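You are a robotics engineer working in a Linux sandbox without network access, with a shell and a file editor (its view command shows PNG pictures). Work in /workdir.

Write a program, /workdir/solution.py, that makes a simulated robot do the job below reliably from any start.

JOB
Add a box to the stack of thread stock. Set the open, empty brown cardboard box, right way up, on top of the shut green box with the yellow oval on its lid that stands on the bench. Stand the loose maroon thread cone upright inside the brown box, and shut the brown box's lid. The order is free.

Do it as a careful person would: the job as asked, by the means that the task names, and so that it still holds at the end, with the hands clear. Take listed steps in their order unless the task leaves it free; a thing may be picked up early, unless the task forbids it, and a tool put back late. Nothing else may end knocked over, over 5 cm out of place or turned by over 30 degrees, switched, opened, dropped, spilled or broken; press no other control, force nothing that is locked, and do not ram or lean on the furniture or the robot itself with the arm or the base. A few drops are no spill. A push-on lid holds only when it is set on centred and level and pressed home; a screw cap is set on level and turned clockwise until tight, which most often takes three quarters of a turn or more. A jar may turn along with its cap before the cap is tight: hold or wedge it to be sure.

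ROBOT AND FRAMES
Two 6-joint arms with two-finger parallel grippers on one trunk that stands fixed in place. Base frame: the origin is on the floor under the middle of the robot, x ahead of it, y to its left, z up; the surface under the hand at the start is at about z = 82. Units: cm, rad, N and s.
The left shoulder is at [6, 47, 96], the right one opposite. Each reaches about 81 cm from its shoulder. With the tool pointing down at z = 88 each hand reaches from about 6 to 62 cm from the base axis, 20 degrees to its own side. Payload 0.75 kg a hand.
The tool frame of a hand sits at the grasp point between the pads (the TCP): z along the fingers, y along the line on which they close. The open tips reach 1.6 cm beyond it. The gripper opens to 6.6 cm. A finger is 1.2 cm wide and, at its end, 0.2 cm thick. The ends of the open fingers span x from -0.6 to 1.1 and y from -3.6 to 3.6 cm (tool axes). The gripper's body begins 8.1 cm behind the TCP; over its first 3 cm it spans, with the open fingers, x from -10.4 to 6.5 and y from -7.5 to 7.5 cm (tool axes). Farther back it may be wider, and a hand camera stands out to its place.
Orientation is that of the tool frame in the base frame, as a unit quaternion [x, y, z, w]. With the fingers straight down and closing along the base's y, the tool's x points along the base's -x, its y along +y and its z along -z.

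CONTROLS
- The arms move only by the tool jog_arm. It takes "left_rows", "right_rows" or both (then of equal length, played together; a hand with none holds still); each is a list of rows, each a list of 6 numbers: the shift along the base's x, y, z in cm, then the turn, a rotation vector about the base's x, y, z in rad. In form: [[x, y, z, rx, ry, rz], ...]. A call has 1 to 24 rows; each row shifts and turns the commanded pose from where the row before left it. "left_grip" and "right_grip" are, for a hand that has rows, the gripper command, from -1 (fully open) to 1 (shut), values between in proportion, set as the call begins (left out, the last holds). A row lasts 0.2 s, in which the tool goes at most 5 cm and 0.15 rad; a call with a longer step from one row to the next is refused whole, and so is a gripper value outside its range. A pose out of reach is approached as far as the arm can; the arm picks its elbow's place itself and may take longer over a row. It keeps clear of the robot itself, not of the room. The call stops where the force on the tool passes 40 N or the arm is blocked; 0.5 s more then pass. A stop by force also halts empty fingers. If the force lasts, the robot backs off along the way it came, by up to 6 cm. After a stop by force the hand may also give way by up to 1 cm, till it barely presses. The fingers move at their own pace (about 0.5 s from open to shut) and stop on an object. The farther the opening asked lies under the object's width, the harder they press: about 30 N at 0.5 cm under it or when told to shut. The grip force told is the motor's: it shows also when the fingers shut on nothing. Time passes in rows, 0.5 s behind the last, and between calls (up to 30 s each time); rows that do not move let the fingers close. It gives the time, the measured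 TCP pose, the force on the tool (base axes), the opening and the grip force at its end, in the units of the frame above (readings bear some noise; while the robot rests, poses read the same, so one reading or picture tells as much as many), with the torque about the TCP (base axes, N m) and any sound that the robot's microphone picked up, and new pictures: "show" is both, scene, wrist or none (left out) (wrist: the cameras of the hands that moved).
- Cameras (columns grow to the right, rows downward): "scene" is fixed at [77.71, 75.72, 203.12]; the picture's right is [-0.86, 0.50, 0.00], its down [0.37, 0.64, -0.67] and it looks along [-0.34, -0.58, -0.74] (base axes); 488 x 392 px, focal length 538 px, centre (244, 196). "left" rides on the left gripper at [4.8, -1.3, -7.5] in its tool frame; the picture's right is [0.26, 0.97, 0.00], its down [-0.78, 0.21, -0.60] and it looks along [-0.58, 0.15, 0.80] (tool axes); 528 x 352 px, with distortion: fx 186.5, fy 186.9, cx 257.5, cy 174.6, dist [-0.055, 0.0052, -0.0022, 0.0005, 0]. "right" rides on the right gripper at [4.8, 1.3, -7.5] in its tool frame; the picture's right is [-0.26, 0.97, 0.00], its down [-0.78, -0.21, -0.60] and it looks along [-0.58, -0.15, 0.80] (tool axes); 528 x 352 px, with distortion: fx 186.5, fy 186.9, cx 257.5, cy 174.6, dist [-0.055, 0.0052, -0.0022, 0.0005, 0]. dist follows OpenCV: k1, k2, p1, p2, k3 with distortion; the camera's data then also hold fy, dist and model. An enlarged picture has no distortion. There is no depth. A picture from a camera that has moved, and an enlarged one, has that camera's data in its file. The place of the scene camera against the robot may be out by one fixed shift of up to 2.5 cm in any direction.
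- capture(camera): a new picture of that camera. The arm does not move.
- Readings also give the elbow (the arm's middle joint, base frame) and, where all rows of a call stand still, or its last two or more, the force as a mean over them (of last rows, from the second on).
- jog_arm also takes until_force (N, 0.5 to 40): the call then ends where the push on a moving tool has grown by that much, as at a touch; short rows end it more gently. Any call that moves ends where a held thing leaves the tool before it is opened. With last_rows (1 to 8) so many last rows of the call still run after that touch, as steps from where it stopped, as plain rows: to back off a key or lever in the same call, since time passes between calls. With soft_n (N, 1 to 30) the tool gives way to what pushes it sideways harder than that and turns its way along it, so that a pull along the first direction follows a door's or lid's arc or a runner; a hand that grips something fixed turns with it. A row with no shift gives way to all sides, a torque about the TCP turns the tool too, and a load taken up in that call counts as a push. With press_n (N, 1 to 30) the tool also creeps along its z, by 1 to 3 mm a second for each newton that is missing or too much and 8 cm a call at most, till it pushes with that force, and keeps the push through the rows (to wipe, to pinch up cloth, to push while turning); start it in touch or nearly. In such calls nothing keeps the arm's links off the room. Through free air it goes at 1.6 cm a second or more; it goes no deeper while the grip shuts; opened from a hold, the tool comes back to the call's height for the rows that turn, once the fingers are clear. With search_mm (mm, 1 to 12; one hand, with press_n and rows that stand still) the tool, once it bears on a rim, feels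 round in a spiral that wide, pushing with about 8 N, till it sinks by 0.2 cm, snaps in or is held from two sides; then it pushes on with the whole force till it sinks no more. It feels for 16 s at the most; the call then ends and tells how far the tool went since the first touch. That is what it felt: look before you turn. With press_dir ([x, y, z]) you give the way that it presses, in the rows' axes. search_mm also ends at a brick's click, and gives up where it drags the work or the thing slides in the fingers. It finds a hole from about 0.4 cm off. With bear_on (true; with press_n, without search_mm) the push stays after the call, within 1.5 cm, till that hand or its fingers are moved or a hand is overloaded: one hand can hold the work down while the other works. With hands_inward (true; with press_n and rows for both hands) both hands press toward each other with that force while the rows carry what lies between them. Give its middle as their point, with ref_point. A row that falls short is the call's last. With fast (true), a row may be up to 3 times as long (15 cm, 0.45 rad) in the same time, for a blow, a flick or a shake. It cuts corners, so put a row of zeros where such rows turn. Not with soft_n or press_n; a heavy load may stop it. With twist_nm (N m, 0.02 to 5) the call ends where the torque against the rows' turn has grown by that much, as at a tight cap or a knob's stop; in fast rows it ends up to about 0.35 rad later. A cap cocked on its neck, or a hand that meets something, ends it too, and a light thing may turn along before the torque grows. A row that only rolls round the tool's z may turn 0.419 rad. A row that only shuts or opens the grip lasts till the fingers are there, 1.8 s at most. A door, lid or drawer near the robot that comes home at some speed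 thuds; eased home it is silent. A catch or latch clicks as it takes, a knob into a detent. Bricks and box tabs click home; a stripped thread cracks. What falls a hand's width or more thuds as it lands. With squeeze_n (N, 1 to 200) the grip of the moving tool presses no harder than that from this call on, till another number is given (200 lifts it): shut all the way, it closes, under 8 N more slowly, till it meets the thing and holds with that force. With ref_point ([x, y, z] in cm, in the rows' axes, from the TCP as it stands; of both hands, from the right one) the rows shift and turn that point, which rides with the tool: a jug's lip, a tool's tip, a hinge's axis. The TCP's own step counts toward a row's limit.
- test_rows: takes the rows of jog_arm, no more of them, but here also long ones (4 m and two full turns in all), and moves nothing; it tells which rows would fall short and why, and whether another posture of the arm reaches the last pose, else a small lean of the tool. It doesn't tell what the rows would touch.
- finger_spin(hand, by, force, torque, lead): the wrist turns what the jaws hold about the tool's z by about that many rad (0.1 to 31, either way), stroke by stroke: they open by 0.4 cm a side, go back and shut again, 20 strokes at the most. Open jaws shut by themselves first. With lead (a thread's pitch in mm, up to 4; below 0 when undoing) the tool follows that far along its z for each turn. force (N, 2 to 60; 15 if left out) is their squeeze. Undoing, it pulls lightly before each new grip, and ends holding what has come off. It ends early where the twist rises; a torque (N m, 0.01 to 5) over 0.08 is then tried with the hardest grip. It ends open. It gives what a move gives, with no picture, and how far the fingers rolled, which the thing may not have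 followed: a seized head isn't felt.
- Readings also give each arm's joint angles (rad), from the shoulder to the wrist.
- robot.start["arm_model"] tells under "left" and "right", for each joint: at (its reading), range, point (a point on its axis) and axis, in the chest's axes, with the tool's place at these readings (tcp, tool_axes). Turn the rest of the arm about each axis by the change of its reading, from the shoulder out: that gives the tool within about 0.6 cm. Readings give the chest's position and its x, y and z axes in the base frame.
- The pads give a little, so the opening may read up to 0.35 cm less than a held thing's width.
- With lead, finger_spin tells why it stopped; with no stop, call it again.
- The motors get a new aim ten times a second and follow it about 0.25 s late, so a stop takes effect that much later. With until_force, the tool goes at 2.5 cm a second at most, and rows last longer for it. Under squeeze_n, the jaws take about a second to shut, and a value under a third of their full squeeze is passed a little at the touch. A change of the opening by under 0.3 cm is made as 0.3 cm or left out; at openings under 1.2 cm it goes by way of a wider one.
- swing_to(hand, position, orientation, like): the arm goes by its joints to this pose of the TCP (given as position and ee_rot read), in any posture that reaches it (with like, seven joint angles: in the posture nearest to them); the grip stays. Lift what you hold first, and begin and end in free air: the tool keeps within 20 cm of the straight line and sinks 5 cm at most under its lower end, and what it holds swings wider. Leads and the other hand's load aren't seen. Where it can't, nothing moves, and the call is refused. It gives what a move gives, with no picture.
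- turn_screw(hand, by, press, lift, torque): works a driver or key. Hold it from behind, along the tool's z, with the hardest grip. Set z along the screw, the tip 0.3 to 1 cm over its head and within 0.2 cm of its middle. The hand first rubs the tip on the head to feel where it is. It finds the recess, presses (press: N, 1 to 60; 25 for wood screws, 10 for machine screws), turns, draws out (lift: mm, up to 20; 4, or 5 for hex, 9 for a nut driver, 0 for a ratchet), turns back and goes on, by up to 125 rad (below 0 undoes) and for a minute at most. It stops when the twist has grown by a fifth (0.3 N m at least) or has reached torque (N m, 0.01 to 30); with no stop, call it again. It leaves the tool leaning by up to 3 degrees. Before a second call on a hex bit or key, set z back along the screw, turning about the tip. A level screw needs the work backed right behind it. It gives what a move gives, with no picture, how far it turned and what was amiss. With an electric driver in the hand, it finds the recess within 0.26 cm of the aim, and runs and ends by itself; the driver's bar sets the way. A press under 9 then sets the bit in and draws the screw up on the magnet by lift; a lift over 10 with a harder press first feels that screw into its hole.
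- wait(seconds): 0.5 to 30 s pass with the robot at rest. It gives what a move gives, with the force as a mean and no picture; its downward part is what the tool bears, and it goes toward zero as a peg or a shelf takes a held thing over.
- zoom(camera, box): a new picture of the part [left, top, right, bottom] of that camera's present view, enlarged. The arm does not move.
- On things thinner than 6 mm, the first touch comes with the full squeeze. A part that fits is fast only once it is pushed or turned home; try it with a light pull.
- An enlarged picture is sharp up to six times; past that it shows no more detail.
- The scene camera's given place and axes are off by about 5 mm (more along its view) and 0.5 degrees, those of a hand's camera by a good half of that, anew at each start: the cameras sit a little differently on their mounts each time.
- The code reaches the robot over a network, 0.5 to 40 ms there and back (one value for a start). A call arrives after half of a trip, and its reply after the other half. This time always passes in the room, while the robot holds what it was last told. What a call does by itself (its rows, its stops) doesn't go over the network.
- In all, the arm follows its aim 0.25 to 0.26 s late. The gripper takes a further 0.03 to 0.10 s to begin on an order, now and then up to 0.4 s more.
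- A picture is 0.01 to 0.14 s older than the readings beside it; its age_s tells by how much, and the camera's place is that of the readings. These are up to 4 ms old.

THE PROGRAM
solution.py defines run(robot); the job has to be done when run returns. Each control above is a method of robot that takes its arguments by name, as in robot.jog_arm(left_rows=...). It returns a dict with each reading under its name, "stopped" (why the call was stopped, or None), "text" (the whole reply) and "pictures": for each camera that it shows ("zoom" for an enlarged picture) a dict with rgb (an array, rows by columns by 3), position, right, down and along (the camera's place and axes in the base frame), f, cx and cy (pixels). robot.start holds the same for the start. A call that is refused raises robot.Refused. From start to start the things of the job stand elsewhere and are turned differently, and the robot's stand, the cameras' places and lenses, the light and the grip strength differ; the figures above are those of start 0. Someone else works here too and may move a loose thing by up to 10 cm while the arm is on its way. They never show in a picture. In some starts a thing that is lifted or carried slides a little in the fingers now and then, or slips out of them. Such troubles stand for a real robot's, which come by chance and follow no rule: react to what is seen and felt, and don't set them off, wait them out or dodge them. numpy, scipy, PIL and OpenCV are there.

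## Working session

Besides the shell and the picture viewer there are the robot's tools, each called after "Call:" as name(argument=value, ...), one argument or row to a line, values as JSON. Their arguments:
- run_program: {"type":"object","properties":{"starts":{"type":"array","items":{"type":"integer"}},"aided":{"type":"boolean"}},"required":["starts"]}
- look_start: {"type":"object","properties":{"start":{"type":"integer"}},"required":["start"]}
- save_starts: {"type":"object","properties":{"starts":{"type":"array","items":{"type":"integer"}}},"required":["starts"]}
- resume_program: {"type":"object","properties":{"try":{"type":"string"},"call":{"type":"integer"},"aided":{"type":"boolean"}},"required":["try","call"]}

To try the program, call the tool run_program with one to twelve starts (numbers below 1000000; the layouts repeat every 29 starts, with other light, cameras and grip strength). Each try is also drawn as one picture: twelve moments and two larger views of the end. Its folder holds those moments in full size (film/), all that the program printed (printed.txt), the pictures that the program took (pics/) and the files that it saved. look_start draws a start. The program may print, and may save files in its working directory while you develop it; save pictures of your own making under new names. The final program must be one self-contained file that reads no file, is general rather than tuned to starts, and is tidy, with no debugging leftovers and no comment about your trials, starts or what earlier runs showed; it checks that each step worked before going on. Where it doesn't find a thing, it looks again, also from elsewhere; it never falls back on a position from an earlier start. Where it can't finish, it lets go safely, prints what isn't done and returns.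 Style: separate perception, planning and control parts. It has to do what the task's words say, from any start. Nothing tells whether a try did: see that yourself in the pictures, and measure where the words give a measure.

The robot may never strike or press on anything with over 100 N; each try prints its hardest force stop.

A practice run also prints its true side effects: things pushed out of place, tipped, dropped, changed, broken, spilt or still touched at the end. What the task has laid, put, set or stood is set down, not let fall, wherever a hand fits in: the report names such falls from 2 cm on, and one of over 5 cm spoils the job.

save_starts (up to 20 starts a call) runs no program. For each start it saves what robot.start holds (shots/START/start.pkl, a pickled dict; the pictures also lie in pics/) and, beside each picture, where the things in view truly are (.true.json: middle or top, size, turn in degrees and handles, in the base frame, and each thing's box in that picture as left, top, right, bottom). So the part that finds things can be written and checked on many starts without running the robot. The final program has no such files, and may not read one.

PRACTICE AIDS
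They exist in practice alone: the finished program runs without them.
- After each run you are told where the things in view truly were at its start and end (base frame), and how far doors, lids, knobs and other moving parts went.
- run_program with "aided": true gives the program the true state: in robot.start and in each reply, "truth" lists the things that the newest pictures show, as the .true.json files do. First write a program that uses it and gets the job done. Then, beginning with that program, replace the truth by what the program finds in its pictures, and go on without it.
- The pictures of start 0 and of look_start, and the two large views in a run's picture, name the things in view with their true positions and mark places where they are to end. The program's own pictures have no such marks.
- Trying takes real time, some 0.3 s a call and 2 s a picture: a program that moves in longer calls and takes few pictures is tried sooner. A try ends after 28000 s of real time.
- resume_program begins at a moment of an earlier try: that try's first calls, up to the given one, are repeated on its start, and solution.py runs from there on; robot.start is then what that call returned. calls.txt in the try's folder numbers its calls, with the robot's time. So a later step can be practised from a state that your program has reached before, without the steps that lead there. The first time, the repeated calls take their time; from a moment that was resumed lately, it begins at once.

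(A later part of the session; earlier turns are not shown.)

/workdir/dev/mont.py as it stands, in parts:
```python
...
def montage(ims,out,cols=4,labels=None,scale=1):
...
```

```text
right [ 24. -44. 114.] its 0 err [0.2  0.04 0.03] [0.3 0.3 0.3] F [8.8, 1.1, 3.9] w 6.61 0.1 reach 42.2
left [ 29.4  14.6 113.8] its 0 err [-0.19  0.34 -0.12] [0.4 0.2 0.4] F [-7.4, 10.4, -7.6] w 6.61 0.2 reach 46.2
left [ 35.   13.1 108.8] its 0 err [-0.3   0.18 -0.08] [-0.2  0.   0.1] F [-11.2, 10.2, -7.7] w 6.61 0.0 reach 48.1
left [ 29.7  29.  107. ] its 0 err [ 0.17 -0.39 -0.07] [-0.2  0.9  0.1] F [11.7, -7.8, 5.1] w 6.61 0.1 reach 40.9
left [ 30.5  29.2 100.1] its 0 err [-0.09 -0.03  0.16] [-0.   0.9 -0. ] F [9.7, -5.2, 4.1] w 6.61 0.0 reach 34.0
left [31.4 26.3 95.1] its 0 err [-0.1   0.11  0.72] [-0.7  0.2  0. ] F [2.3, 0.8, 6.9] w 6.61 0.0 reach 33.0

start 19: the program ran to its end; ended at 28 s after 28 calls; force stops 0; side effects: none; picture: runs/009_start19/film.png
truly, at the start (base frame, cm): old empty box middle [52.9, -27.0, 86.8], turned 169.0 degrees; top of the Tajuleem box of red thread top [40.0, 0.0, 93.8], turned -90.0 degrees; thread cone middle [27.2, 15.7, 86.4], turned -161.0 degrees; heap box top [52.9, -27.0, 82.3], turned 169.0 degrees; lid middle [60.9, -28.6, 98.0], turned to 110.0 degrees (shut 0.0, open 130.0); index card middle [50.5, 48.5, 82.1], turned -90.0 degrees; rubber stamp middle [51.0, 33.0, 85.9], turned -90.0 degrees; nail brush middle [52.0, 64.0, 83.7], turned -90.0 degrees; shop scale tare button middle [64.7, 56.0, 88.4], slid to -0.0 (shut 0.0, open 0.2); fresh shade label middle [59.5, 48.5, 82.2], turned -90.0 degrees; label backing card middle [59.5, 48.5, 82.1], turned 180.0 degrees; lid middle [40.0, -0.6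, 93.6], turned to -0.0 degrees (shut 0.0, open 130.0); spent cardboard core middle [51.0, 75.0, 87.4], turned 180.0 degrees; ink pad middle [66.0, 36.0, 82.8], turned -90.0 degrees; thread cone middle [59.0, 22.0, 87.4], turned 20.0 degrees; thread cone middle [73.9, -51.4, 113.8], turned -53.0 degrees
truly, at the end (base frame, cm): old empty box middle [52.9, -27.0, 86.8], turned 169.0 degrees; top of the Tajuleem box of red thread top [40.0, 0.0, 93.8], turned -90.0 degrees; thread cone middle [32.2, 17.5, 86.4], turned -160.0 degrees; lid middle [60.9, -28.6, 98.0], turned to 110.0 degrees (shut 0.0, open 130.0); lid middle [40.0, -0.6, 93.6], turned to -0.0 degrees (shut 0.0, open 130.0); Tajuleem box of red thread middle [40.0, 0.0, 87.7], turned -90.0 degrees; rubber stamp middle [51.0, 33.0, 85.9], turned -90.0 degrees; sample drawer middle [39.6, 1.0, 70.2], slid to 0.0 (shut 0.0, open 32.0); thread cone middle [59.0, 22.0, 87.4], turned 20.0 degrees; thread cone middle [67.0, 15.0, 87.4], turned -80.0 degrees; index card middle [50.5, 48.5, 82.1], turned -90.0 degrees; thread cone middle [67.0, 23.0, 87.4], turned 70.0 degrees; ink pad middle [66.0, 36.0, 82.8], turned -90.0 degrees
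truly, parts that move: lid turns from 0 (shut) to 130 (open) degrees: 110 at the start, 110 to 110 on the way, 110 at the end; shop scale tare button slides from 0 (shut) to 2 (open) mm: -0 at the start, -0 to -0 on the way, -0 at the end; lid turns from 0 (shut) to 130 (open) degrees: -0 at the start, -0 to -0 on the way, -0 at the end; lid turns from 0 (shut) to 130 (open) degrees: 110 at the start, 110 to 110 on the way, 110 at the end; stationery drawer slides from 0 (shut) to 320 (open) mm: 0 at the start, 0 to 0 on the way, 0 at the end; sample drawer slides from 0 (shut) to 320 (open) mm: 0 at the start, 0 to 0 on the way, 0 at the end
TRUTH box [52.9, -27.0, 86.8] 169.0 0 lid 110.0 green [40.0, 0.0, 93.8] -90.0 cone [27.2, 15.7, 86.4] 0
left [ 26.  40. 114.] its 0 err [0.27 0.07 0.24] [-0.  -0.3  0.2] F [10.8, -1.0, 6.7] w 6.6 0.1 reach 43.5
right [ 24. -44. 114.] its 0 err [ 0.37 -0.05  0.13] [0.1 0.  0. ] F [8.9, 3.2, 8.0] w 6.6 0.0 reach 42.2
right [ 38.2 -33.3 112. ] its 0 err [-0.34 -0.28 -0.09] [ 0.2  0.7 -0.3] F [-9.7, -6.0, -7.7] w 6.6 0.1 reach 47.6
right [ 38.2 -33.3 109. ] its 0 err [ 0.13 -0.01 -0.46] [-0.1  1.1  0.4] F [11.2, 5.8, 7.2] w 6.6 0.1 reach 39.3
right [ 42.1 -24.9 106. ] its 0 err [-0.25 -0.22 -0.22] [-0.   0.1  0.4] F [-8.7, -10.2, -6.0] w 6.6 0.1 reach 43.6
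right [ 29.4 -14.6 113.8] its 0 err [ 0.2  -0.16 -0.59] [-0.5  0.8 -0. ] F [-3.5, -4.8, -9.5] w 6.6 0.0 reach 46.2
right [ 37.  -15.7 110.8] its 0 err [-0.07 -0.14 -0.22] [0.2 0.6 0. ] F [-11.5, -6.0, -8.5] w 6.6 0.0 reach 46.9
right [ 24. -44. 114.] its 0 err [ 0.4   0.14 -0.04] [0.5 0.2 0.5] F [7.6, 3.1, 2.5] w 6.6 0.0 reach 42.2
left [ 29.4  14.6 113.8] its 0 err [-0.16  0.34 -0.12] [0.2 0.  0.6] F [-6.9, 11.0, -6.9] w 6.6 0.1 reach 46.2
left [ 35.   13.1 108.8] its 0 err [-0.33  0.2   0.05] [-0.4  0.   0.1] F [-10.8, 9.3, -8.8] w 6.6 0.0 reach 48.1
left [ 25.5  20.4 107. ] its 0 err [ 0.21 -0.27 -0.15] [0.  0.5 0.1] F [10.3, -10.1, 4.3] w 6.6 0.1 reach 42.7
left [ 26.3  20.6 100.1] its 0 err [-0.15 -0.05 -0.2 ] [ 0.6  0.9 -0. ] F [9.0, -10.5, 4.2] w 6.6 0.1 reach 35.1
left [27.2 17.7 95.1] its 0 err [-0.16  0.07  0.6 ] [-0.7  0.2  0. ] F [0.5, -1.8, 6.7] w 6.6 0.1 reach 34.3

start 22: the program ran to its end; ended at 29 s after 28 calls; force stops 0; side effects: none; picture: runs/009_start22/film.png
truly, at the start (base frame, cm): old empty box middle [51.2, -23.2, 86.8], turned -105.0 degrees; top of the Tajuleem box of red thread top [40.0, 0.0, 93.8], turned -90.0 degrees; thread cone middle [44.5, 13.2, 86.4], turned 162.0 degrees; heap box top [51.2, -23.2, 82.3], turned -105.0 degrees; lid middle [53.4, -15.3, 98.0], turned to 110.0 degrees (shut 0.0, open 130.0); lid middle [40.0, -0.6, 93.6], turned to -0.0 degrees (shut 0.0, open 130.0); index card middle [50.5, 48.5, 82.1], turned -90.0 degrees; rubber stamp middle [51.0, 33.0, 85.9], turned -90.0 degrees; nail brush middle [52.0, 64.0, 83.7], turned -90.0 degrees; shop scale tare button middle [64.6, 56.0, 88.4], slid to -0.0 (shut 0.0, open 0.2); fresh shade label middle [59.5, 48.5, 82.2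], turned -90.0 degrees; label backing card middle [59.5, 48.5, 82.1], turned -180.0 degrees; Tajuleem box of red thread middle [40.0, 0.0, 87.7], turned -90.0 degrees; spent cardboard core middle [51.0, 75.0, 87.4], turned 180.0 degrees; ink pad middle [66.0, 36.0, 82.8], turned -90.0 degrees; thread cone middle [59.0, 22.0, 87.4], turned 20.0 degrees
truly, at the end (base frame, cm): old empty box middle [51.2, -23.2, 86.8], turned -105.0 degrees; top of the Tajuleem box of red thread top [40.0, 0.0, 93.8], turned -90.0 degrees; thread cone middle [40.2, 11.9, 86.4], turned 161.0 degrees; heap box top [51.2, -23.2, 82.3], turned -105.0 degrees; lid middle [53.4, -15.3, 98.0], turned to 110.0 degrees (shut 0.0, open 130.0); lid middle [40.0, -0.6, 93.6], turned to -0.0 degrees (shut 0.0, open 130.0); thread cone middle [59.0, 22.0, 87.4], turned 20.0 degrees; Tajuleem box of red thread middle [40.0, 0.0, 87.7], turned -90.0 degrees; rubber stamp middle [51.0, 33.0, 85.9], turned -90.0 degrees; thread cone middle [67.0, 15.0, 87.4], turned -80.0 degrees; thread cone middle [67.0, 23.0, 87.4], turned 70.0 degrees; sample drawer middle [39.6, 1.0, 70.2], slid to 0.0 (shut 0.0, open 32.0); ink pad middle [66.0, 36.0, 82.8], turned -90.0 degrees; thread cone middle [74.5, 16.0, 87.4], turned 120.0 degrees; thread cone middle [74.0, 24.5, 87.4], turned 170.0 degrees; index card middle [50.5, 48.5, 82.1], turned -90.0 degrees
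truly, parts that move: lid turns from 0 (shut) to 130 (open) degrees: 110 at the start, 110 to 110 on the way, 110 at the end; lid turns from 0 (shut) to 130 (open) degrees: -0 at the start, -0 to -0 on the way, -0 at the end; shop scale tare button slides from 0 (shut) to 2 (open) mm: -0 at the start, -0 to -0 on the way, -0 at the end; lid turns from 0 (shut) to 130 (open) degrees: 110 at the start, 110 to 110 on the way, 110 at the end; sample drawer slides from 0 (shut) to 320 (open) mm: 0 at the start, 0 to 0 on the way, 0 at the end
TRUTH box [51.2, -23.2, 86.8] -105.0 0 lid 110.0 green [40.0, 0.0, 93.8] -90.0 cone [44.5, 13.2, 86.4] 0
left [ 26.  40. 114.] its 0 err [ 0.43 -0.12  0.17] [ 0.   0.2 -0.1] F [10.5, -1.5, 6.8] w 6.61 0.0 reach 43.5
right [ 24. -44. 114.] its 0 err [ 0.31 -0.01  0.27] [ 0.6 -0.1  0.1] F [8.6, 2.8, 7.9] w 6.61 0.0 reach 42.2
right [ 37.  -30.7 112. ] its 0 err [-0.13 -0.29  0.01] [ 0.4  0.8 -0.3] F [-11.0, -6.5, -8.6] w 6.61 0.1 reach 47.6
right [ 37.  -30.7 109. ] its 0 err [ 0.18  0.05 -0.34] [-0.   1.3  0.6] F [9.9, 7.3, 6.5] w 6.61 0.0 reach 39.3
right [ 48.4 -33.8 106. ] its 0 err [-0.28 -0.14 -0.16] [0.4 1.1 0.2] F [-15.7, 0.5, -7.1] w 6.61 0.1 reach 47.4
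right [ 29.4 -14.6 113.8] its 0 err [ 0.2  -0.24 -0.46] [-0.3  0.9  0.4] F [-3.5, -6.2, -9.8] w 6.61 0.0 reach 46.2
right [ 37.  -15.7 110.8] its 0 err [-0.3  -0.26 -0.1 ] [-0.   0.8  0.3] F [-12.8, -7.3, -9.6] w 6.61 0.1 reach 46.9
right [ 24. -44. 114.] its 0 err [0.24 0.05 0.22] [0.6 0.1 0.3] F [7.2, 2.5, 3.7] w 6.61 0.1 reach 42.2
left [ 29.4  14.6 113.8] its 0 err [-0.15  0.31 -0.13] [0.2 0.2 0.5] F [-5.6, 9.5, -7.5] w 6.61 0.1 reach 46.2
left [ 35.   13.1 108.8] its 0 err [-0.23  0.07 -0.06] [-0.2  0.1  0.2] F [-10.0, 8.6, -7.3] w 6.61 0.2 reach 48.1
left [ 42.8  17.9 107. ] its 0 err [-0.32 -0.21 -0.2 ] [-0.4  0.3  0.4] F [-13.9, 9.3, -8.7] w 6.61 0.1 reach 53.7
left [ 43.6  18.1 100.1] its 0 err [-0.06 -0.02 -1.33] [1.  1.9 0.2] F [15.5, -10.2, 1.9] w 6.61 0.1 reach 47.9
left [44.5 15.2 95.1] its 0 err [-0.48  0.43 -0.18] [0.  1.1 0.3] F [-12.2, 8.8, -1.0] w 6.61 0.1 reach 48.2

start 32: the program ran to its end; ended at 31 s after 28 calls; force stops 0; side effects: none; picture: runs/009_start32/film.png
truly, at the start (base frame, cm): old empty box middle [60.0, -13.1, 86.8], turned -130.0 degrees; top of the Tajuleem box of red thread top [45.0, 15.0, 93.8], turned -90.0 degrees; thread cone middle [46.7, 25.8, 86.4], turned 41.0 degrees; heap box top [60.0, -13.1, 82.3], turned -130.0 degrees; lid middle [65.2, -6.8, 98.0], turned to 110.0 degrees (shut 0.0, open 130.0); lid middle [45.0, 14.4, 93.6], turned to -0.0 degrees (shut 0.0, open 130.0); Tajuleem box of red thread middle [45.0, 15.0, 87.7], turned -90.0 degrees
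truly, at the end (base frame, cm): old empty box middle [60.0, -13.1, 86.8], turned -130.0 degrees; top of the Tajuleem box of red thread top [45.0, 15.0, 93.8], turned -90.0 degrees; thread cone middle [46.7, 25.8, 86.4], turned 41.0 degrees; heap box top [60.0, -13.1, 82.3], turned -130.0 degrees; lid middle [65.2, -6.8, 98.0], turned to 110.0 degrees (shut 0.0, open 130.0); lid middle [45.0, 14.4, 93.6], turned to -0.0 degrees (shut 0.0, open 130.0); Tajuleem box of red thread middle [45.0, 15.0, 87.7], turned -90.0 degrees; thread cone middle [64.0, 37.0, 87.4], turned 20.0 degrees; rubber stamp middle [56.0, 48.0, 85.9], turned -90.0 degrees; thread cone middle [72.0, 30.0, 87.4], turned -80.0 degrees; sample drawer middle [44.7, 16.0, 70.2], slid to 0.0 (shut 0.0, open 32.0); thread cone middle [72.0, 38.0, 87.4], turned 70.0 degrees; ink pad middle [71.0, 51.0, 82.8], turned -90.0 degrees; index card middle [55.5, 63.5, 82.1], turned -90.0 degrees; label backing card middle [64.5, 63.5, 82.1], turned 180.0 degrees
truly, parts that move: lid turns from 0 (shut) to 130 (open) degrees: 110 at the start, 110 to 110 on the way, 110 at the end; lid turns from 0 (shut) to 130 (open) degrees: -0 at the start, -0 to -0 on the way, -0 at the end; stationery drawer slides from 0 (shut) to 320 (open) mm: 0 at the start, 0 to 0 on the way, 0 at the end; lid turns from 0 (shut) to 130 (open) degrees: -0 at the start, -0 to -0 on the way, -0 at the end; sample drawer slides from 0 (shut) to 320 (open) mm: 0 at the start, 0 to 0 on the way, 0 at the end
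TRUTH box [60.0, -13.1, 86.8] -130.0 0 lid 110.0 green [45.0, 15.0, 93.8] -90.0 cone [46.7, 25.8, 86.4] 0
left [ 26.  40. 114.] its 0 err [ 0.29 -0.    0.46] [-0.6  0.2 -0. ] F [8.7, -5.9, 7.7] w 6.6 0.0 reach 43.5
right [ 24. -44. 114.] its 0 err [ 0.32 -0.08  0.24] [0.3 0.5 0. ] F [8.9, 2.6, 8.9] w 6.6 0.1 reach 42.2
right [ 46.4 -21.6 112. ] its 0 err [-0.15 -0.27  0.08] [ 0.7  0.5 -0.2] F [-18.4, -11.6, -12.5] w 6.6 0.2 reach 56.8
right [ 46.4 -21.6 109. ] its 0 err [ 0.15  0.09 -1.26] [-0.5  2.1  0.4] F [15.1, 9.3, 6.2] w 6.6 0.0 reach 48.4
right [ 52.9 -21.5 106. ] its 0 err [-0.46 -0.13 -0.08] [0.2 0.9 0.4] F [-16.0, -5.9, -5.4] w 6.6 0.1 reach 50.4
right [ 35.4  -0.2 113.8] its 0 err [ 0.05 -0.26 -0.08] [0.3 0.8 0.2] F [-11.4, -19.2, -13.4] w 6.6 0.0 reach 57.3
right [ 43.   -0.9 110.8] its 0 err [-0.26 -0.26 -0.12] [-0.3  1.2  0.1] F [-20.9, -18.1, -13.2] w 6.6 0.0 reach 58.7
right [ 24. -44. 114.] its 0 err [0.26 0.04 0.33] [0.9 0.3 0.2] F [8.7, 3.0, 4.9] w 6.6 0.0 reach 42.2
left [ 31.1  26.4 113.8] its 0 err [-0.1   0.39  0.83] [-1.   0.2 -0.1] F [1.0, 0.8, 5.9] w 6.6 0.1 reach 41.7
left [ 36.8  26.4 108.8] its 0 err [-0.38  0.42  0.34] [-0.5  0.9 -0.5] F [-11.1, 3.1, -7.9] w 6.6 0.1 reach 42.6
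left [ 45.   30.5 107. ] its 0 err [-0.42  0.14  0.33] [-0.9  1.7  0.1] F [-15.0, 4.5, -8.4] w 6.6 0.0 reach 50.5
left [ 45.8  30.7 100.1] its 0 err [-0.29  0.4   0.58] [-0.3  1.3 -0.3] F [3.2, -1.8, 4.9] w 6.6 0.1 reach 45.5
left [46.7 27.8 95.1] its 0 err [-0.25  0.62  0.4 ] [ 0.   2.  -0.2] F [-8.8, 3.3, 1.3] w 6.6 0.0 reach 45.5

start 23: the program ran to its end; ended at 31 s after 28 calls; force stops 0; side effects: none; picture: runs/009_start23/film.png
truly, at the start (base frame, cm): old empty box middle [55.9, -29.6, 86.8], turned 127.0 degrees; top of the Tajuleem box of red thread top [50.0, 0.0, 93.8], turned -90.0 degrees; thread cone middle [56.4, 20.2, 86.4], turned 10.0 degrees; heap box top [55.9, -29.6, 82.3], turned 127.0 degrees; lid middle [60.8, -36.2, 98.0], turned to 110.0 degrees (shut 0.0, open 130.0); index card middle [60.5, 48.5, 82.1], turned -90.0 degrees; lid middle [50.0, -0.6, 93.6], turned to -0.0 degrees (shut 0.0, open 130.0); nail brush middle [62.0, 64.0, 83.7], turned -90.0 degrees; thread cone middle [40.0, 2.6, 87.7], turned -90.0 degrees; fresh shade label middle [69.5, 48.5, 82.2], turned -90.0 degrees; label backing card middle [69.5, 48.5, 82.1], turned 180.0 degrees; shop scale tare button middle [74.7, 56.0, 88.4], slid to -0.0 (shut 0.0, open 0.2); Tajuleem box of red thread middle [50.0, 0.0, 87.7], turned -90.0 degrees; supplies drawer middle [49.7, 50.0, 70.2], slid to 0.0 (shut 0.0, open 32.0)
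truly, at the end (base frame, cm): old empty box middle [55.9, -29.6, 86.8], turned 127.0 degrees; top of the Tajuleem box of red thread top [50.0, 0.0, 93.8], turned -90.0 degrees; thread cone middle [56.4, 20.2, 86.4], turned 10.0 degrees; heap box top [55.9, -29.6, 82.3], turned 127.0 degrees; lid middle [60.8, -36.2, 98.0], turned to 110.0 degrees (shut 0.0, open 130.0); rubber stamp middle [61.0, 33.0, 85.9], turned -90.0 degrees; thread cone middle [69.0, 22.0, 87.4], turned 20.0 degrees; thread cone middle [77.0, 23.0, 87.4], turned 70.0 degrees; thread cone middle [77.0, 15.0, 87.4], turned -80.0 degrees; lid middle [50.0, -0.6, 93.6], turned to -0.0 degrees (shut 0.0, open 130.0); Tajuleem box of red thread middle [50.0, 0.0, 87.7], turned -90.0 degrees; ink pad middle [76.0, 36.0, 82.8], turned -90.0 degrees; thread cone middle [40.0, 2.6, 87.7], turned -90.0 degrees; index card middle [60.5, 48.5, 82.1], turned -90.0 degrees; thread cone middle [84.0, 24.5, 87.4], turned 170.0 degrees; thread cone middle [84.5, 16.0, 87.4], turned 120.0 degrees
truly, parts that move: lid turns from 0 (shut) to 130 (open) degrees: 110 at the start, 110 to 110 on the way, 110 at the end; lid turns from 0 (shut) to 130 (open) degrees: -0 at the start, -0 to -0 on the way, -0 at the end; shop scale tare button slides from 0 (shut) to 2 (open) mm: -0 at the start, -0 to -0 on the way, -0 at the end; supplies drawer slides from 0 (shut) to 320 (open) mm: 0 at the start, 0 to 0 on the way, 0 at the end; lid turns from 0 (shut) to 130 (open) degrees: 110 at the start, 110 to 110 on the way, 110 at the end; stationery drawer slides from 0 (shut) to 320 (open) mm: 0 at the start, 0 to 0 on the way, 0 at the end; sample drawer slides from 0 (shut) to 320 (open) mm: 0 at the start, 0 to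 0 on the way, 0 at the end
TRUTH box [55.9, -29.6, 86.8] 127.0 0 lid 110.0 green [50.0, 0.0, 93.8] -90.0 cone [56.4, 20.2, 86.4] 0
left [ 26.  40. 114.] its 0 err [ 0.37 -0.09  0.21] [0.5 0.2 0. ] F [11.9, -2.6, 8.7] w 6.6 0.0 reach 43.5
right [ 24. -44. 114.] its 0 err [0.34 0.09 0.15] [ 0.1  0.1 -0.1] F [10.2, 3.3, 6.9] w 6.6 0.1 reach 42.2
right [ 40.8 -34.9 112. ] its 0 err [-0.33 -0.34  0.09] [ 0.3  0.5 -0.4] F [-10.9, -4.0, -7.8] w 6.6 0.1 reach 48.8
right [ 40.8 -34.9 109. ] its 0 err [ 0.14  0.02 -0.6 ] [-0.2  1.8  0.5] F [12.7, 5.2, 5.5] w 6.6 0.0 reach 40.5
right [ 49.3 -20.8 106. ] its 0 err [-0.15 -0.17 -0.24] [-0.6  0.1  0.5] F [-16.6, -16.4, -8.0] w 6.6 0.0 reach 57.1
right [ 37.7 -13.1 113.8] its 0 err [ 0.17  0.28 -1.82] [-1.2  1.7 -0. ] F [1.5, 4.1, -7.7] w 6.6 0.0 reach 50.6
right [ 45.  -15.2 110.8] its 0 err [-0.27 -0.16 -0.2 ] [-0.   0.7  0.1] F [-14.1, -6.6, -8.3] w 6.6 0.1 reach 51.6
right [ 24. -44. 114.] its 0 err [0.31 0.13 0.17] [0.5 0.2 0.3] F [8.7, 2.2, 6.6] w 6.6 0.1 reach 42.2
left [ 37.7  13.1 113.8] its 0 err [-0.36  0.22 -0.21] [0.4 0.3 0.4] F [-10.6, 12.6, -10.1] w 6.6 0.1 reach 50.6
left [ 43.4  12.3 108.8] its 0 err [-0.41  0.09 -0.04] [-0.  -0.   0.1] F [-15.5, 11.8, -10.5] w 6.6 0.1 reach 53.0
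left [ 54.7  24.9 107. ] its 0 err [-0.31 -0.11 -0.28] [-0.3  0.8  0.1] F [-28.7, 10.6, -15.4] w 6.6 0.0 reach 59.6
left [ 55.5  25.1 100.1] its 0 err [ 0.01 -0.03 -1.7 ] [ 0.4  2.3 -0. ] F [27.2, -8.7, 3.8] w 6.6 0.1 reach 55.2
left [56.4 22.2 95.1] its 0 err [-0.4   0.45 -0.26] [-0.2  1.4  0.2] F [-23.0, 8.2, -2.9] w 6.6 0.1 reach 55.7
```

```bash
cd /workdir; ls; ls dev; ls runs; cat dev/basic.py; cat dev/proto.py
```

```text
dev
pics
runs
shots
solution.py
start0
tab.py
__pycache__
basic.py
feas.py
feas2.py
feas3.py
g1.py
mont.py
proto.py
show.py
003_start0
004_start1
005_start0
006_start14
007_start14
008_start14
009_start12
009_start13
009_start16
009_start19
009_start2
009_start22
009_start23
009_start32
009_start4
009_start7
import numpy as np, pickle
from scipy.spatial.transform import Rotation as Rot
def toolR(az,tilt,roll=0):
    "fingers lean by tilt toward azimuth az (deg); camera on the low side"
    return (Rot.from_euler('z',az,degrees=True)*Rot.from_euler('y',180-tilt,degrees=True)*Rot.from_euler('z',roll,degrees=True)).as_matrix()
class R:
    def __init__(s,robot):
        s.r=robot; s.s=robot.start; s.log=[]
    def pose(s,h): return np.array(s.s[h+'_position']),Rot.from_quat(s.s[h+'_ee_rot']).as_matrix()
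    def go(s,h,p,Rm=None,step=2.5,astep=0.12,settle=1,quiet=False,**kw):
        p=np.array(p,float)
        for it in range(1+settle):
            p0,R0=s.pose(h)
            if Rm is None: Rm=R0
            d=p-p0; w=Rot.from_matrix(Rm@R0.T).as_rotvec()
            if it and np.linalg.norm(d)<0.15 and np.linalg.norm(w)<0.01: break
            n=int(max(1,np.ceil(np.linalg.norm(d)/step),np.ceil(np.linalg.norm(w)/astep)))
            rows=[list(map(float,np.r_[d,w]/n))]*n
            for i in range(0,n,24):
                a={h+'_rows':rows[i:i+24]}
                for k,v in kw.items(): a[h+'_grip' if k=='grip' else k]=v
                s.s=s.r.jog_arm(**a)
                if s.s['stopped']: print('STOP',s.s['stopped']); break
            p1,R1=s.pose(h)
            if not quiet: print(h,'it',it,'target',p.round(1),'err',(p1-p).round(2),np.degrees(Rot.from_matrix(R1@Rm.T).as_rotvec()).round(1),'F',s.s[h+'_force'],'q',s.s[h+'_joint angles'])
            if s.s['stopped']: break
        return s.s
    def grip(s,h,g,**kw):
        s.s=s.r.jog_arm(**{h+'_rows':[[0]*6]*2,h+'_grip':g},**kw); return s.s
    def snap(s,cam,box=None,tag=''):
        r=s.r.zoom(camera=cam,box=box) if box is not None else s.r.capture(camera=cam)
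        pic=r['pictures']['zoom' if box is not None else cam]
        s.log.append(dict(cam=cam,tag=tag,pic=pic,truth=r.get('truth'),state={k:v for k,v in s.s.items() if k not in('pictures','truth','text')}))
        return pic
    def save(s): pickle.dump(s.log,open('log.pkl','wb'))
def proj(pic,P):
    d=np.asarray(P)-pic['position']; z=d@pic['along']
    return np.stack([pic['cx']+pic['f']*(d@pic['right'])/z,pic['cy']+pic['f']*(d@pic['down'])/z],-1)
import sys; sys.path.insert(0,'/workdir/dev')
from basic import *
def Rz(a): return Rot.from_euler('z',a,degrees=True).as_matrix()
class A(R):
    def __init__(s,robot):
        super().__init__(robot)
        s.cmd={h:list(s.pose(h)) for h in('left','right')}
        s.bias={h:np.zeros(6) for h in s.cmd}
        s.T=robot.start.get('truth')
    def send(s,h,poses,**kw):
        rows=[]
        for p,Rm in poses:
            rows.append([float(v) for v in np.r_[p-s.cmd[h][0],Rot.from_matrix(Rm@s.cmd[h][1].T).as_rotvec()]]); s.cmd[h]=[p,Rm]
        for i in range(0,len(rows),24):
            s.s=s.r.jog_arm(**{h+'_rows':rows[i:i+24]},**{(h+'_grip' if k=='grip' else k):v for k,v in kw.items()})
            if s.s['stopped']:
                print('STOP',s.s['stopped']); s.cmd[h]=list(s.pose(h)); s.bias[h][:]=0; return False
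        return True
    def go(s,h,p,Rm,step=2.5,astep=0.1,settle=1,tol=0.25,**kw):
        p=np.array(p,float)
        for it in range(1+settle):
            b=s.bias[h]; p1=p+b[:3]; R1=Rot.from_rotvec(b[3:]).as_matrix()@Rm
            p0,R0=s.cmd[h]; w=Rot.from_matrix(R1@R0.T).as_rotvec()
            n=int(max(1,np.ceil(1.5*np.linalg.norm(p1-p0)/step),np.ceil(1.5*np.linalg.norm(w)/astep)))
            u=np.arange(1,n+1)/n; u=u*u*(3-2*u)
            if not s.send(h,[(p0+k*(p1-p0),Rot.from_rotvec(k*w).as_matrix()@R0) for k in u],**kw): return False
            pm,Rmm=s.pose(h); e=np.r_[p-pm,Rot.from_matrix(Rm@Rmm.T).as_rotvec()]
            if it==settle or (np.linalg.norm(e[:3])<tol and np.linalg.norm(e[3:])<0.015): break
            s.bias[h]+=e
        print(h,p.round(1),'its',it,'err',(-e[:3]).round(2),np.degrees(-e[3:]).round(1),'F',s.s[h+'_force'],'w',s.s[h+'_width'],s.s[h+'_gripper_force'],'reach %.1f'%np.linalg.norm(p-20*Rm[:,2]-[6,47 if h=='left' else -47,96]))
        return True
    def grip(s,h,width,**kw):
        s.s=s.r.jog_arm(**{h+'_rows':[[0]*6],h+'_grip':float(np.clip(1-2*width/6.6,-1,1))},**kw)
        print(h,'grip',width,'->',s.s[h+'_width'],s.s[h+'_gripper_force'],s.s['stopped'])
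    def truth(s):
        T=s.r.capture(camera='scene')['truth']; s.T=T; return s.parse(T)
    def parse(s,T):
        T=s.all=list(T)+getattr(s,'all',[])
        b=[t for t in T if t['name']=='old empty box'][0]
        g=[t for t in T if t['name'].startswith('top of the Taj')][0]
        c=[t for t in T if t['name']=='thread cone' and t['size'][2]<9][0]
        l=[t for t in T if t['name']=='lid' and abs(t['pivot'][2]-93.6)>0.15][0]
        print('TRUTH box',b['centre'],b['yaw'],b['tilt'],'lid',l['now'],'green',g['top'],g['yaw'],'cone',c['centre'],c['tilt'])
        return np.array(b['centre'])-[0,0,4.85],b['yaw']%360,np.array(g['top']),np.array(c['centre'])-[0,0,4.35]
    def zs(s,P,r=18,tag=''):
        sc=s.r.start['pictures']['scene']; uv=proj(sc,P); k=r*sc['f']/((np.array(P)-sc['position'])@sc['along'])
        return s.snap('scene',[float(max(0,uv[0]-k)),float(max(0,uv[1]-k)),float(min(488,uv[0]+k)),float(min(392,uv[1]+k))],tag)
```

```bash
cd /workdir; cat solution.py; cat dev/feas.py; cat dev/feas3.py; cat dev/mont.py dev/show.py
```

```text
import sys; sys.path.insert(0,'/workdir/dev')
from proto import *
def run(robot):
  a=A(robot)
  try:
    B,y,G,C=a.parse(a.T)
    a.go('left',[26,40,114],toolR(0,0),settle=0)
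    a.go('right',[24,-44,114],toolR(0,0),settle=0)
    a.snap('scene',tag='full'); a.zs(B+[0,0,9],19,'B'); a.zs(G-[0,0,5],19,'G'); a.zs(C+[0,0,4],9,'C')
    def look(h,target,az,back,up,t,tag,zoom=None):
        p=np.array(target)-back*Rz(az)[:,0]+[0,0,up]
        a.go(h,p,toolR(az,t),step=4,astep=.14,settle=0); pic=a.snap(h,tag=tag)
    azB=np.degrees(np.arctan2(B[1]+47,B[0]-6)); azG=np.degrees(np.arctan2(G[1]+47,G[0]-6)); azL=np.degrees(np.arctan2(G[1]-47,G[0]-6))
    look('right',B,azB,16,30,10,'B1')
    look('right',B,azB,16,27,30,'B2')
    look('right',B,y+180,11,24,35,'B3')
    look('right',G,azG,18,20,30,'G1')
    look('right',G,azG+25,16,17,35,'G2')
    a.go('right',[24,-44,114],toolR(0,0),settle=0,step=4)
    look('left',G,azL,18,20,30,'G3')
    look('left',G,azL-15,14,15,25,'G4')
    look('left',C,-70,5,25,10,'C1')
    look('left',C,-80,5,18,22,'C2')
    look('left',C,-90,2,13,25,'C3')
    pic=a.log[-1]['pic']; a.snap('left',[170,10,350,130],'C3z')
  finally: a.save()
import sys;sys.path.insert(0,'/workdir/dev')
from basic import *
import json,itertools
def hand_pts(w,side):
    P=[]
    for s in(-1,1):
        for z,x0,x1,y0,y1 in[(1.6,-.3,.8,0,.2),(0,-.7,1.3,.1,.8),(-1.3,-1.1,1.7,.2,1.3),(-2.6,-1.5,2.2,.3,1.9),(-4,-2,3.2,.4,2.4),(-5.3,-2.3,3.4,.5,2.7),(-6.6,-2.3,2.8,.6,2.8),(-8,-1.7,2.5,.7,2.8)]:
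            for x in(x0,(x0+x1)/2,x1):
                P.append((x,s*(w/2+y1),z,0))
    for y in np.linspace(-6.3,6.3,7):
        for x in(-.6,1.3): P.append((x,y,-9.35,1.5))
    P+=[(5.4,side*1.3,-8.3,1.4),(3.5,side*1.3,-9,.6),(-.7,0,-12.5,3),(-5,0,-13.5,1.5)]
    for y in(-.8,.8):
        P+=[(-7.5,y,-13.5,2),(-9.5,y,-12.6,2)]
    P+=[(0,0,-16.5,3.5),(0,0,-20,3.8)]
    return np.array(P)
def Rz(a): return Rot.from_euler('z',a,degrees=True).as_matrix()
def brown(c,yaw,lid=110):
    R0=Rz(yaw);o=[]
    for m,h in[((5.8,0,4.85),(.2,10,4.85)),((-5.8,0,4.85),(.2,10,4.85)),((0,9.8,4.85),(6,.2,4.85)),((0,-9.8,4.85),(6,.2,4.85))]:
        o.append((c+R0@m,R0,np.array(h)))
    Rl=Rot.from_euler('y',-lid,degrees=True).as_matrix()
    o.append((c+R0@(np.array([-6,0,9.8])+Rl@[6,0,0]),R0@Rl,np.array([6.1,10.1,.2])))
    o.append((c+R0@(np.array([-6,0,9.8])+Rl@[11.6,0,-.7]),R0@Rl,np.array([.3,9.8,.7])))
    return o
def clear(P,r,obs):
    d=1e9
    for c,Rm,h in obs:
        q=np.abs((P-c)@Rm)-h
        d=min(d,(np.linalg.norm(np.maximum(q,0),axis=-1)+np.minimum(q.max(-1),0)-r).min())
    return d
SH={'left':np.array([6,47,96.]),'right':np.array([6,-47,96.])}
def reach(h,p,Rm): return np.linalg.norm(p-20*Rm[:,2]-SH[h])
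if __name__=='__main__':
  H=hand_pts(4.6,-1)
  for G in[(40,0),(45,0),(50,0),(45,5),(50,5),(50,10),(45,15)]:
   for yaw in(270,250):
    c=np.array([G[0]-1.5,G[1],93.8]);obs=brown(c,yaw)
    best=[]
    for bx,by,az,t in itertools.product((0,1,2),(-5,-3,-1,1,3),range(-60,21,10),range(20,61,5)):
        p=c+Rz(yaw)@[bx,by,0.3+6];Rm=toolR(az,t)
        r0=reach('left',p,Rm)
        r1=reach('left',p+[0,0,10.5],Rm)
        if r1>59 or r0>56: continue
        cl=min(clear(H[:,:3]@Rm.T+p+[0,0,dz],H[:,3],obs) for dz in(0,3,6,10))
        best.append((min(cl,2.5)-0.3*max(0,r1-56),round(cl,1),bx,by,az,t,round(r0,1),round(r1,1)))
    best.sort(reverse=True);print(G,yaw,[tuple(map(float,b[1:])) for b in best[:2]])
from feas import *
H=hand_pts(3.5,1)
def truth(s):
    T={}
    for t in json.load(open(f'/workdir/shots/{s}/pics/000_scene.true.json'))['things']: T.setdefault(t['name'],t)
    return np.array(T['old empty box']['centre'][:2]+[82]),T['old empty box']['yaw']%360,np.array(T['top of the Tajuleem box of red thread']['top']),np.array(T['thread cone']['centre'])
def pitch(h,p,Rm):
    w=p-20*Rm[:,2]-SH[h];d=min(np.linalg.norm(w),60.5);a,b=30.59,30
    bend=np.arccos((d*d-a*a-b*b)/(2*a*b));e=np.arctan2(w[2],np.hypot(w[0],w[1]))+np.arctan2(b*np.sin(bend),a+b*np.cos(bend))-bend
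    az=np.arctan2(w[1],w[0]);f=np.array([np.cos(e)*np.cos(az),np.cos(e)*np.sin(az),np.sin(e)])
    return np.arccos(f@Rm[:,2])
C=[]
for t in range(-10,56,5):
    for s in(0,1.5,3):
        C+=[('end-',s,t,np.array([s,-9.8,8]),180),('end+',s,t,np.array([s,9.8,8]),180)]
    for s in(-4,-2,0,2,4):
        C+=[('f+',s,t,np.array([5.8,s,8]),90),('f-',s,t,np.array([5.8,s,8]),-90)]
lid=brown(np.zeros(3),0)[4:]
C=[c for c in C if clear(H[:,:3]@toolR(c[4],c[2]).T+c[3],H[:,3],lid)>1.5]
if __name__=='__main__':
  for s in range(29):
    B,y,G,c=truth(s)
    out=[]
    for gy in(270,250,230,180):
        best=[]
        for n,sl,t,p,az in C:
            r0=reach('right',B+Rz(y)@p+[0,0,4],toolR(az+y,t));r1=reach('right',G+[-2*(gy>240),0,2]+Rz(gy)@p,toolR(az+gy,t))
            if pitch('right',B+Rz(y)@p,toolR(az+y,t))>2.15: continue
            best.append((round(max(r0,r1,54)+0.02*abs(t)+.2*abs(sl),1),n,sl,t,round(r0),round(r1)))
        best.sort();out.append('%d: %s s%g t%d %d/%d'%((gy,)+best[0][1:]))
    print(s,B[:2],y,G[:2],' | '.join(out))
import sys,numpy as np
from PIL import Image,ImageDraw
def montage(ims,out,cols=4,labels=None,scale=1):
    ims=[Image.fromarray(i) if isinstance(i,np.ndarray) else (Image.open(i).convert('RGB') if isinstance(i,str) else i) for i in ims]
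    if scale!=1: ims=[i.resize((int(i.width*scale),int(i.height*scale)),Image.LANCZOS) for i in ims]
    w=max(i.width for i in ims);h=max(i.height for i in ims)
    W=Image.new('RGB',(w*min(cols,len(ims)),h*((len(ims)+cols-1)//cols)))
    d=ImageDraw.Draw(W)
    for k,i in enumerate(ims):
        W.paste(i,(k%cols*w,k//cols*h))
        if labels: d.text((k%cols*w+3,k//cols*h+3),str(labels[k]),fill=(255,255,0))
    W.save(out)
import sys,glob,pickle;sys.path.insert(0,'/workdir/dev')
from mont import *
d=sorted(glob.glob('/workdir/runs/*'+(sys.argv[1] if len(sys.argv)>1 else '')+'*/'))[-1]
L=pickle.load(open(d+'log.pkl','rb'))
a=int(sys.argv[2]) if len(sys.argv)>2 else 0
L=L[a:a+16]
montage([l['pic']['rgb'] for l in L],'/workdir/pics/z.png',labels=[l['cam']+' '+l['tag'] for l in L])
```

```bash
cd /workdir; python dev/show.py 009_start2/ 2>/dev/null || true; python - <<'E'
import sys;sys.path.insert(0,'dev')
from mont import *
import pickle
L=pickle.load(open('runs/009_start2/log.pkl','rb'))
montage([l['pic']['rgb'] for l in L],'pics/z.png',labels=[l['cam']+' '+l['tag'] for l in L])
print(L[0]['pic'].keys()); print(L[5]['pic'].keys()); print(L[5]['truth'][:4]); print(L[5]['state'])
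E
```

```text
dict_keys(['position', 'right', 'down', 'along', 'f', 'cx', 'cy', 'age_s', 'rgb'])
dict_keys(['position', 'right', 'down', 'along', 'f', 'cx', 'cy', 'fy', 'dist', 'model', 'age_s', 'rgb'])
[{'name': 'old empty box', 'centre': [61.5, -27.1, 86.8], 'size': [12.0, 20.0, 9.7], 'yaw': 127.0, 'tilt': 0, 'foot_top_z': [82.0, 91.7]}, {'name': 'top of the Tajuleem box of red thread', 'top': [50.0, 5.0, 93.8], 'size': [12.5, 26.0], 'yaw': -90.0}, {'name': 'thread cone', 'centre': [41.3, 20.1, 86.4], 'size': [4.5, 4.5, 8.7], 'yaw': 101.0, 'tilt': 0, 'foot_top_z': [82.0, 90.7]}, {'name': 'heap box', 'top': [61.5, -27.1, 82.3], 'size': [11.2, 19.2], 'yaw': 127.0}]
{'stopped': None, 'clock': 12.2, 'left_position': [26.09, 40.15, 114.53], 'left_ee_rot': [-0.001, 1.0, -0.007, -0.005], 'left_force': [7.4, -3.3, 3.7], 'left_moment': [0.0, -0.17, 0.04], 'left_width': 6.59, 'left_gripper_force': 0.1, 'left_joint angles': [0.312, -0.44, 0.0, 1.712, 0.017, 1.874, 0.319], 'left_elbow': [-1.02, 49.3, 125.7], 'right_position': [46.65, -32.45, 107.82], 'right_ee_rot': [-0.167, 0.955, 0.047, 0.239], 'right_force': [14.2, 6.8, 4.7], 'right_moment': [-0.12, 0.22, 0.0], 'right_width': 6.59, 'right_gripper_force': 0.1, 'right_joint angles': [0.339, -0.073, 0.0, 1.676, 0.016, 1.049, -0.012], 'right_elbow': [9.5, -45.78, 126.4], "right joints allow a turn about the tool's z of": [2.967, -2.967], 'chest position': [-0.01, 0.0, 96.01], 'chest axes': [[1.0, 0.0, 0.0], [0.0, 1.0, 0.0], [0.0, 0.0, 1.0]]}
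```

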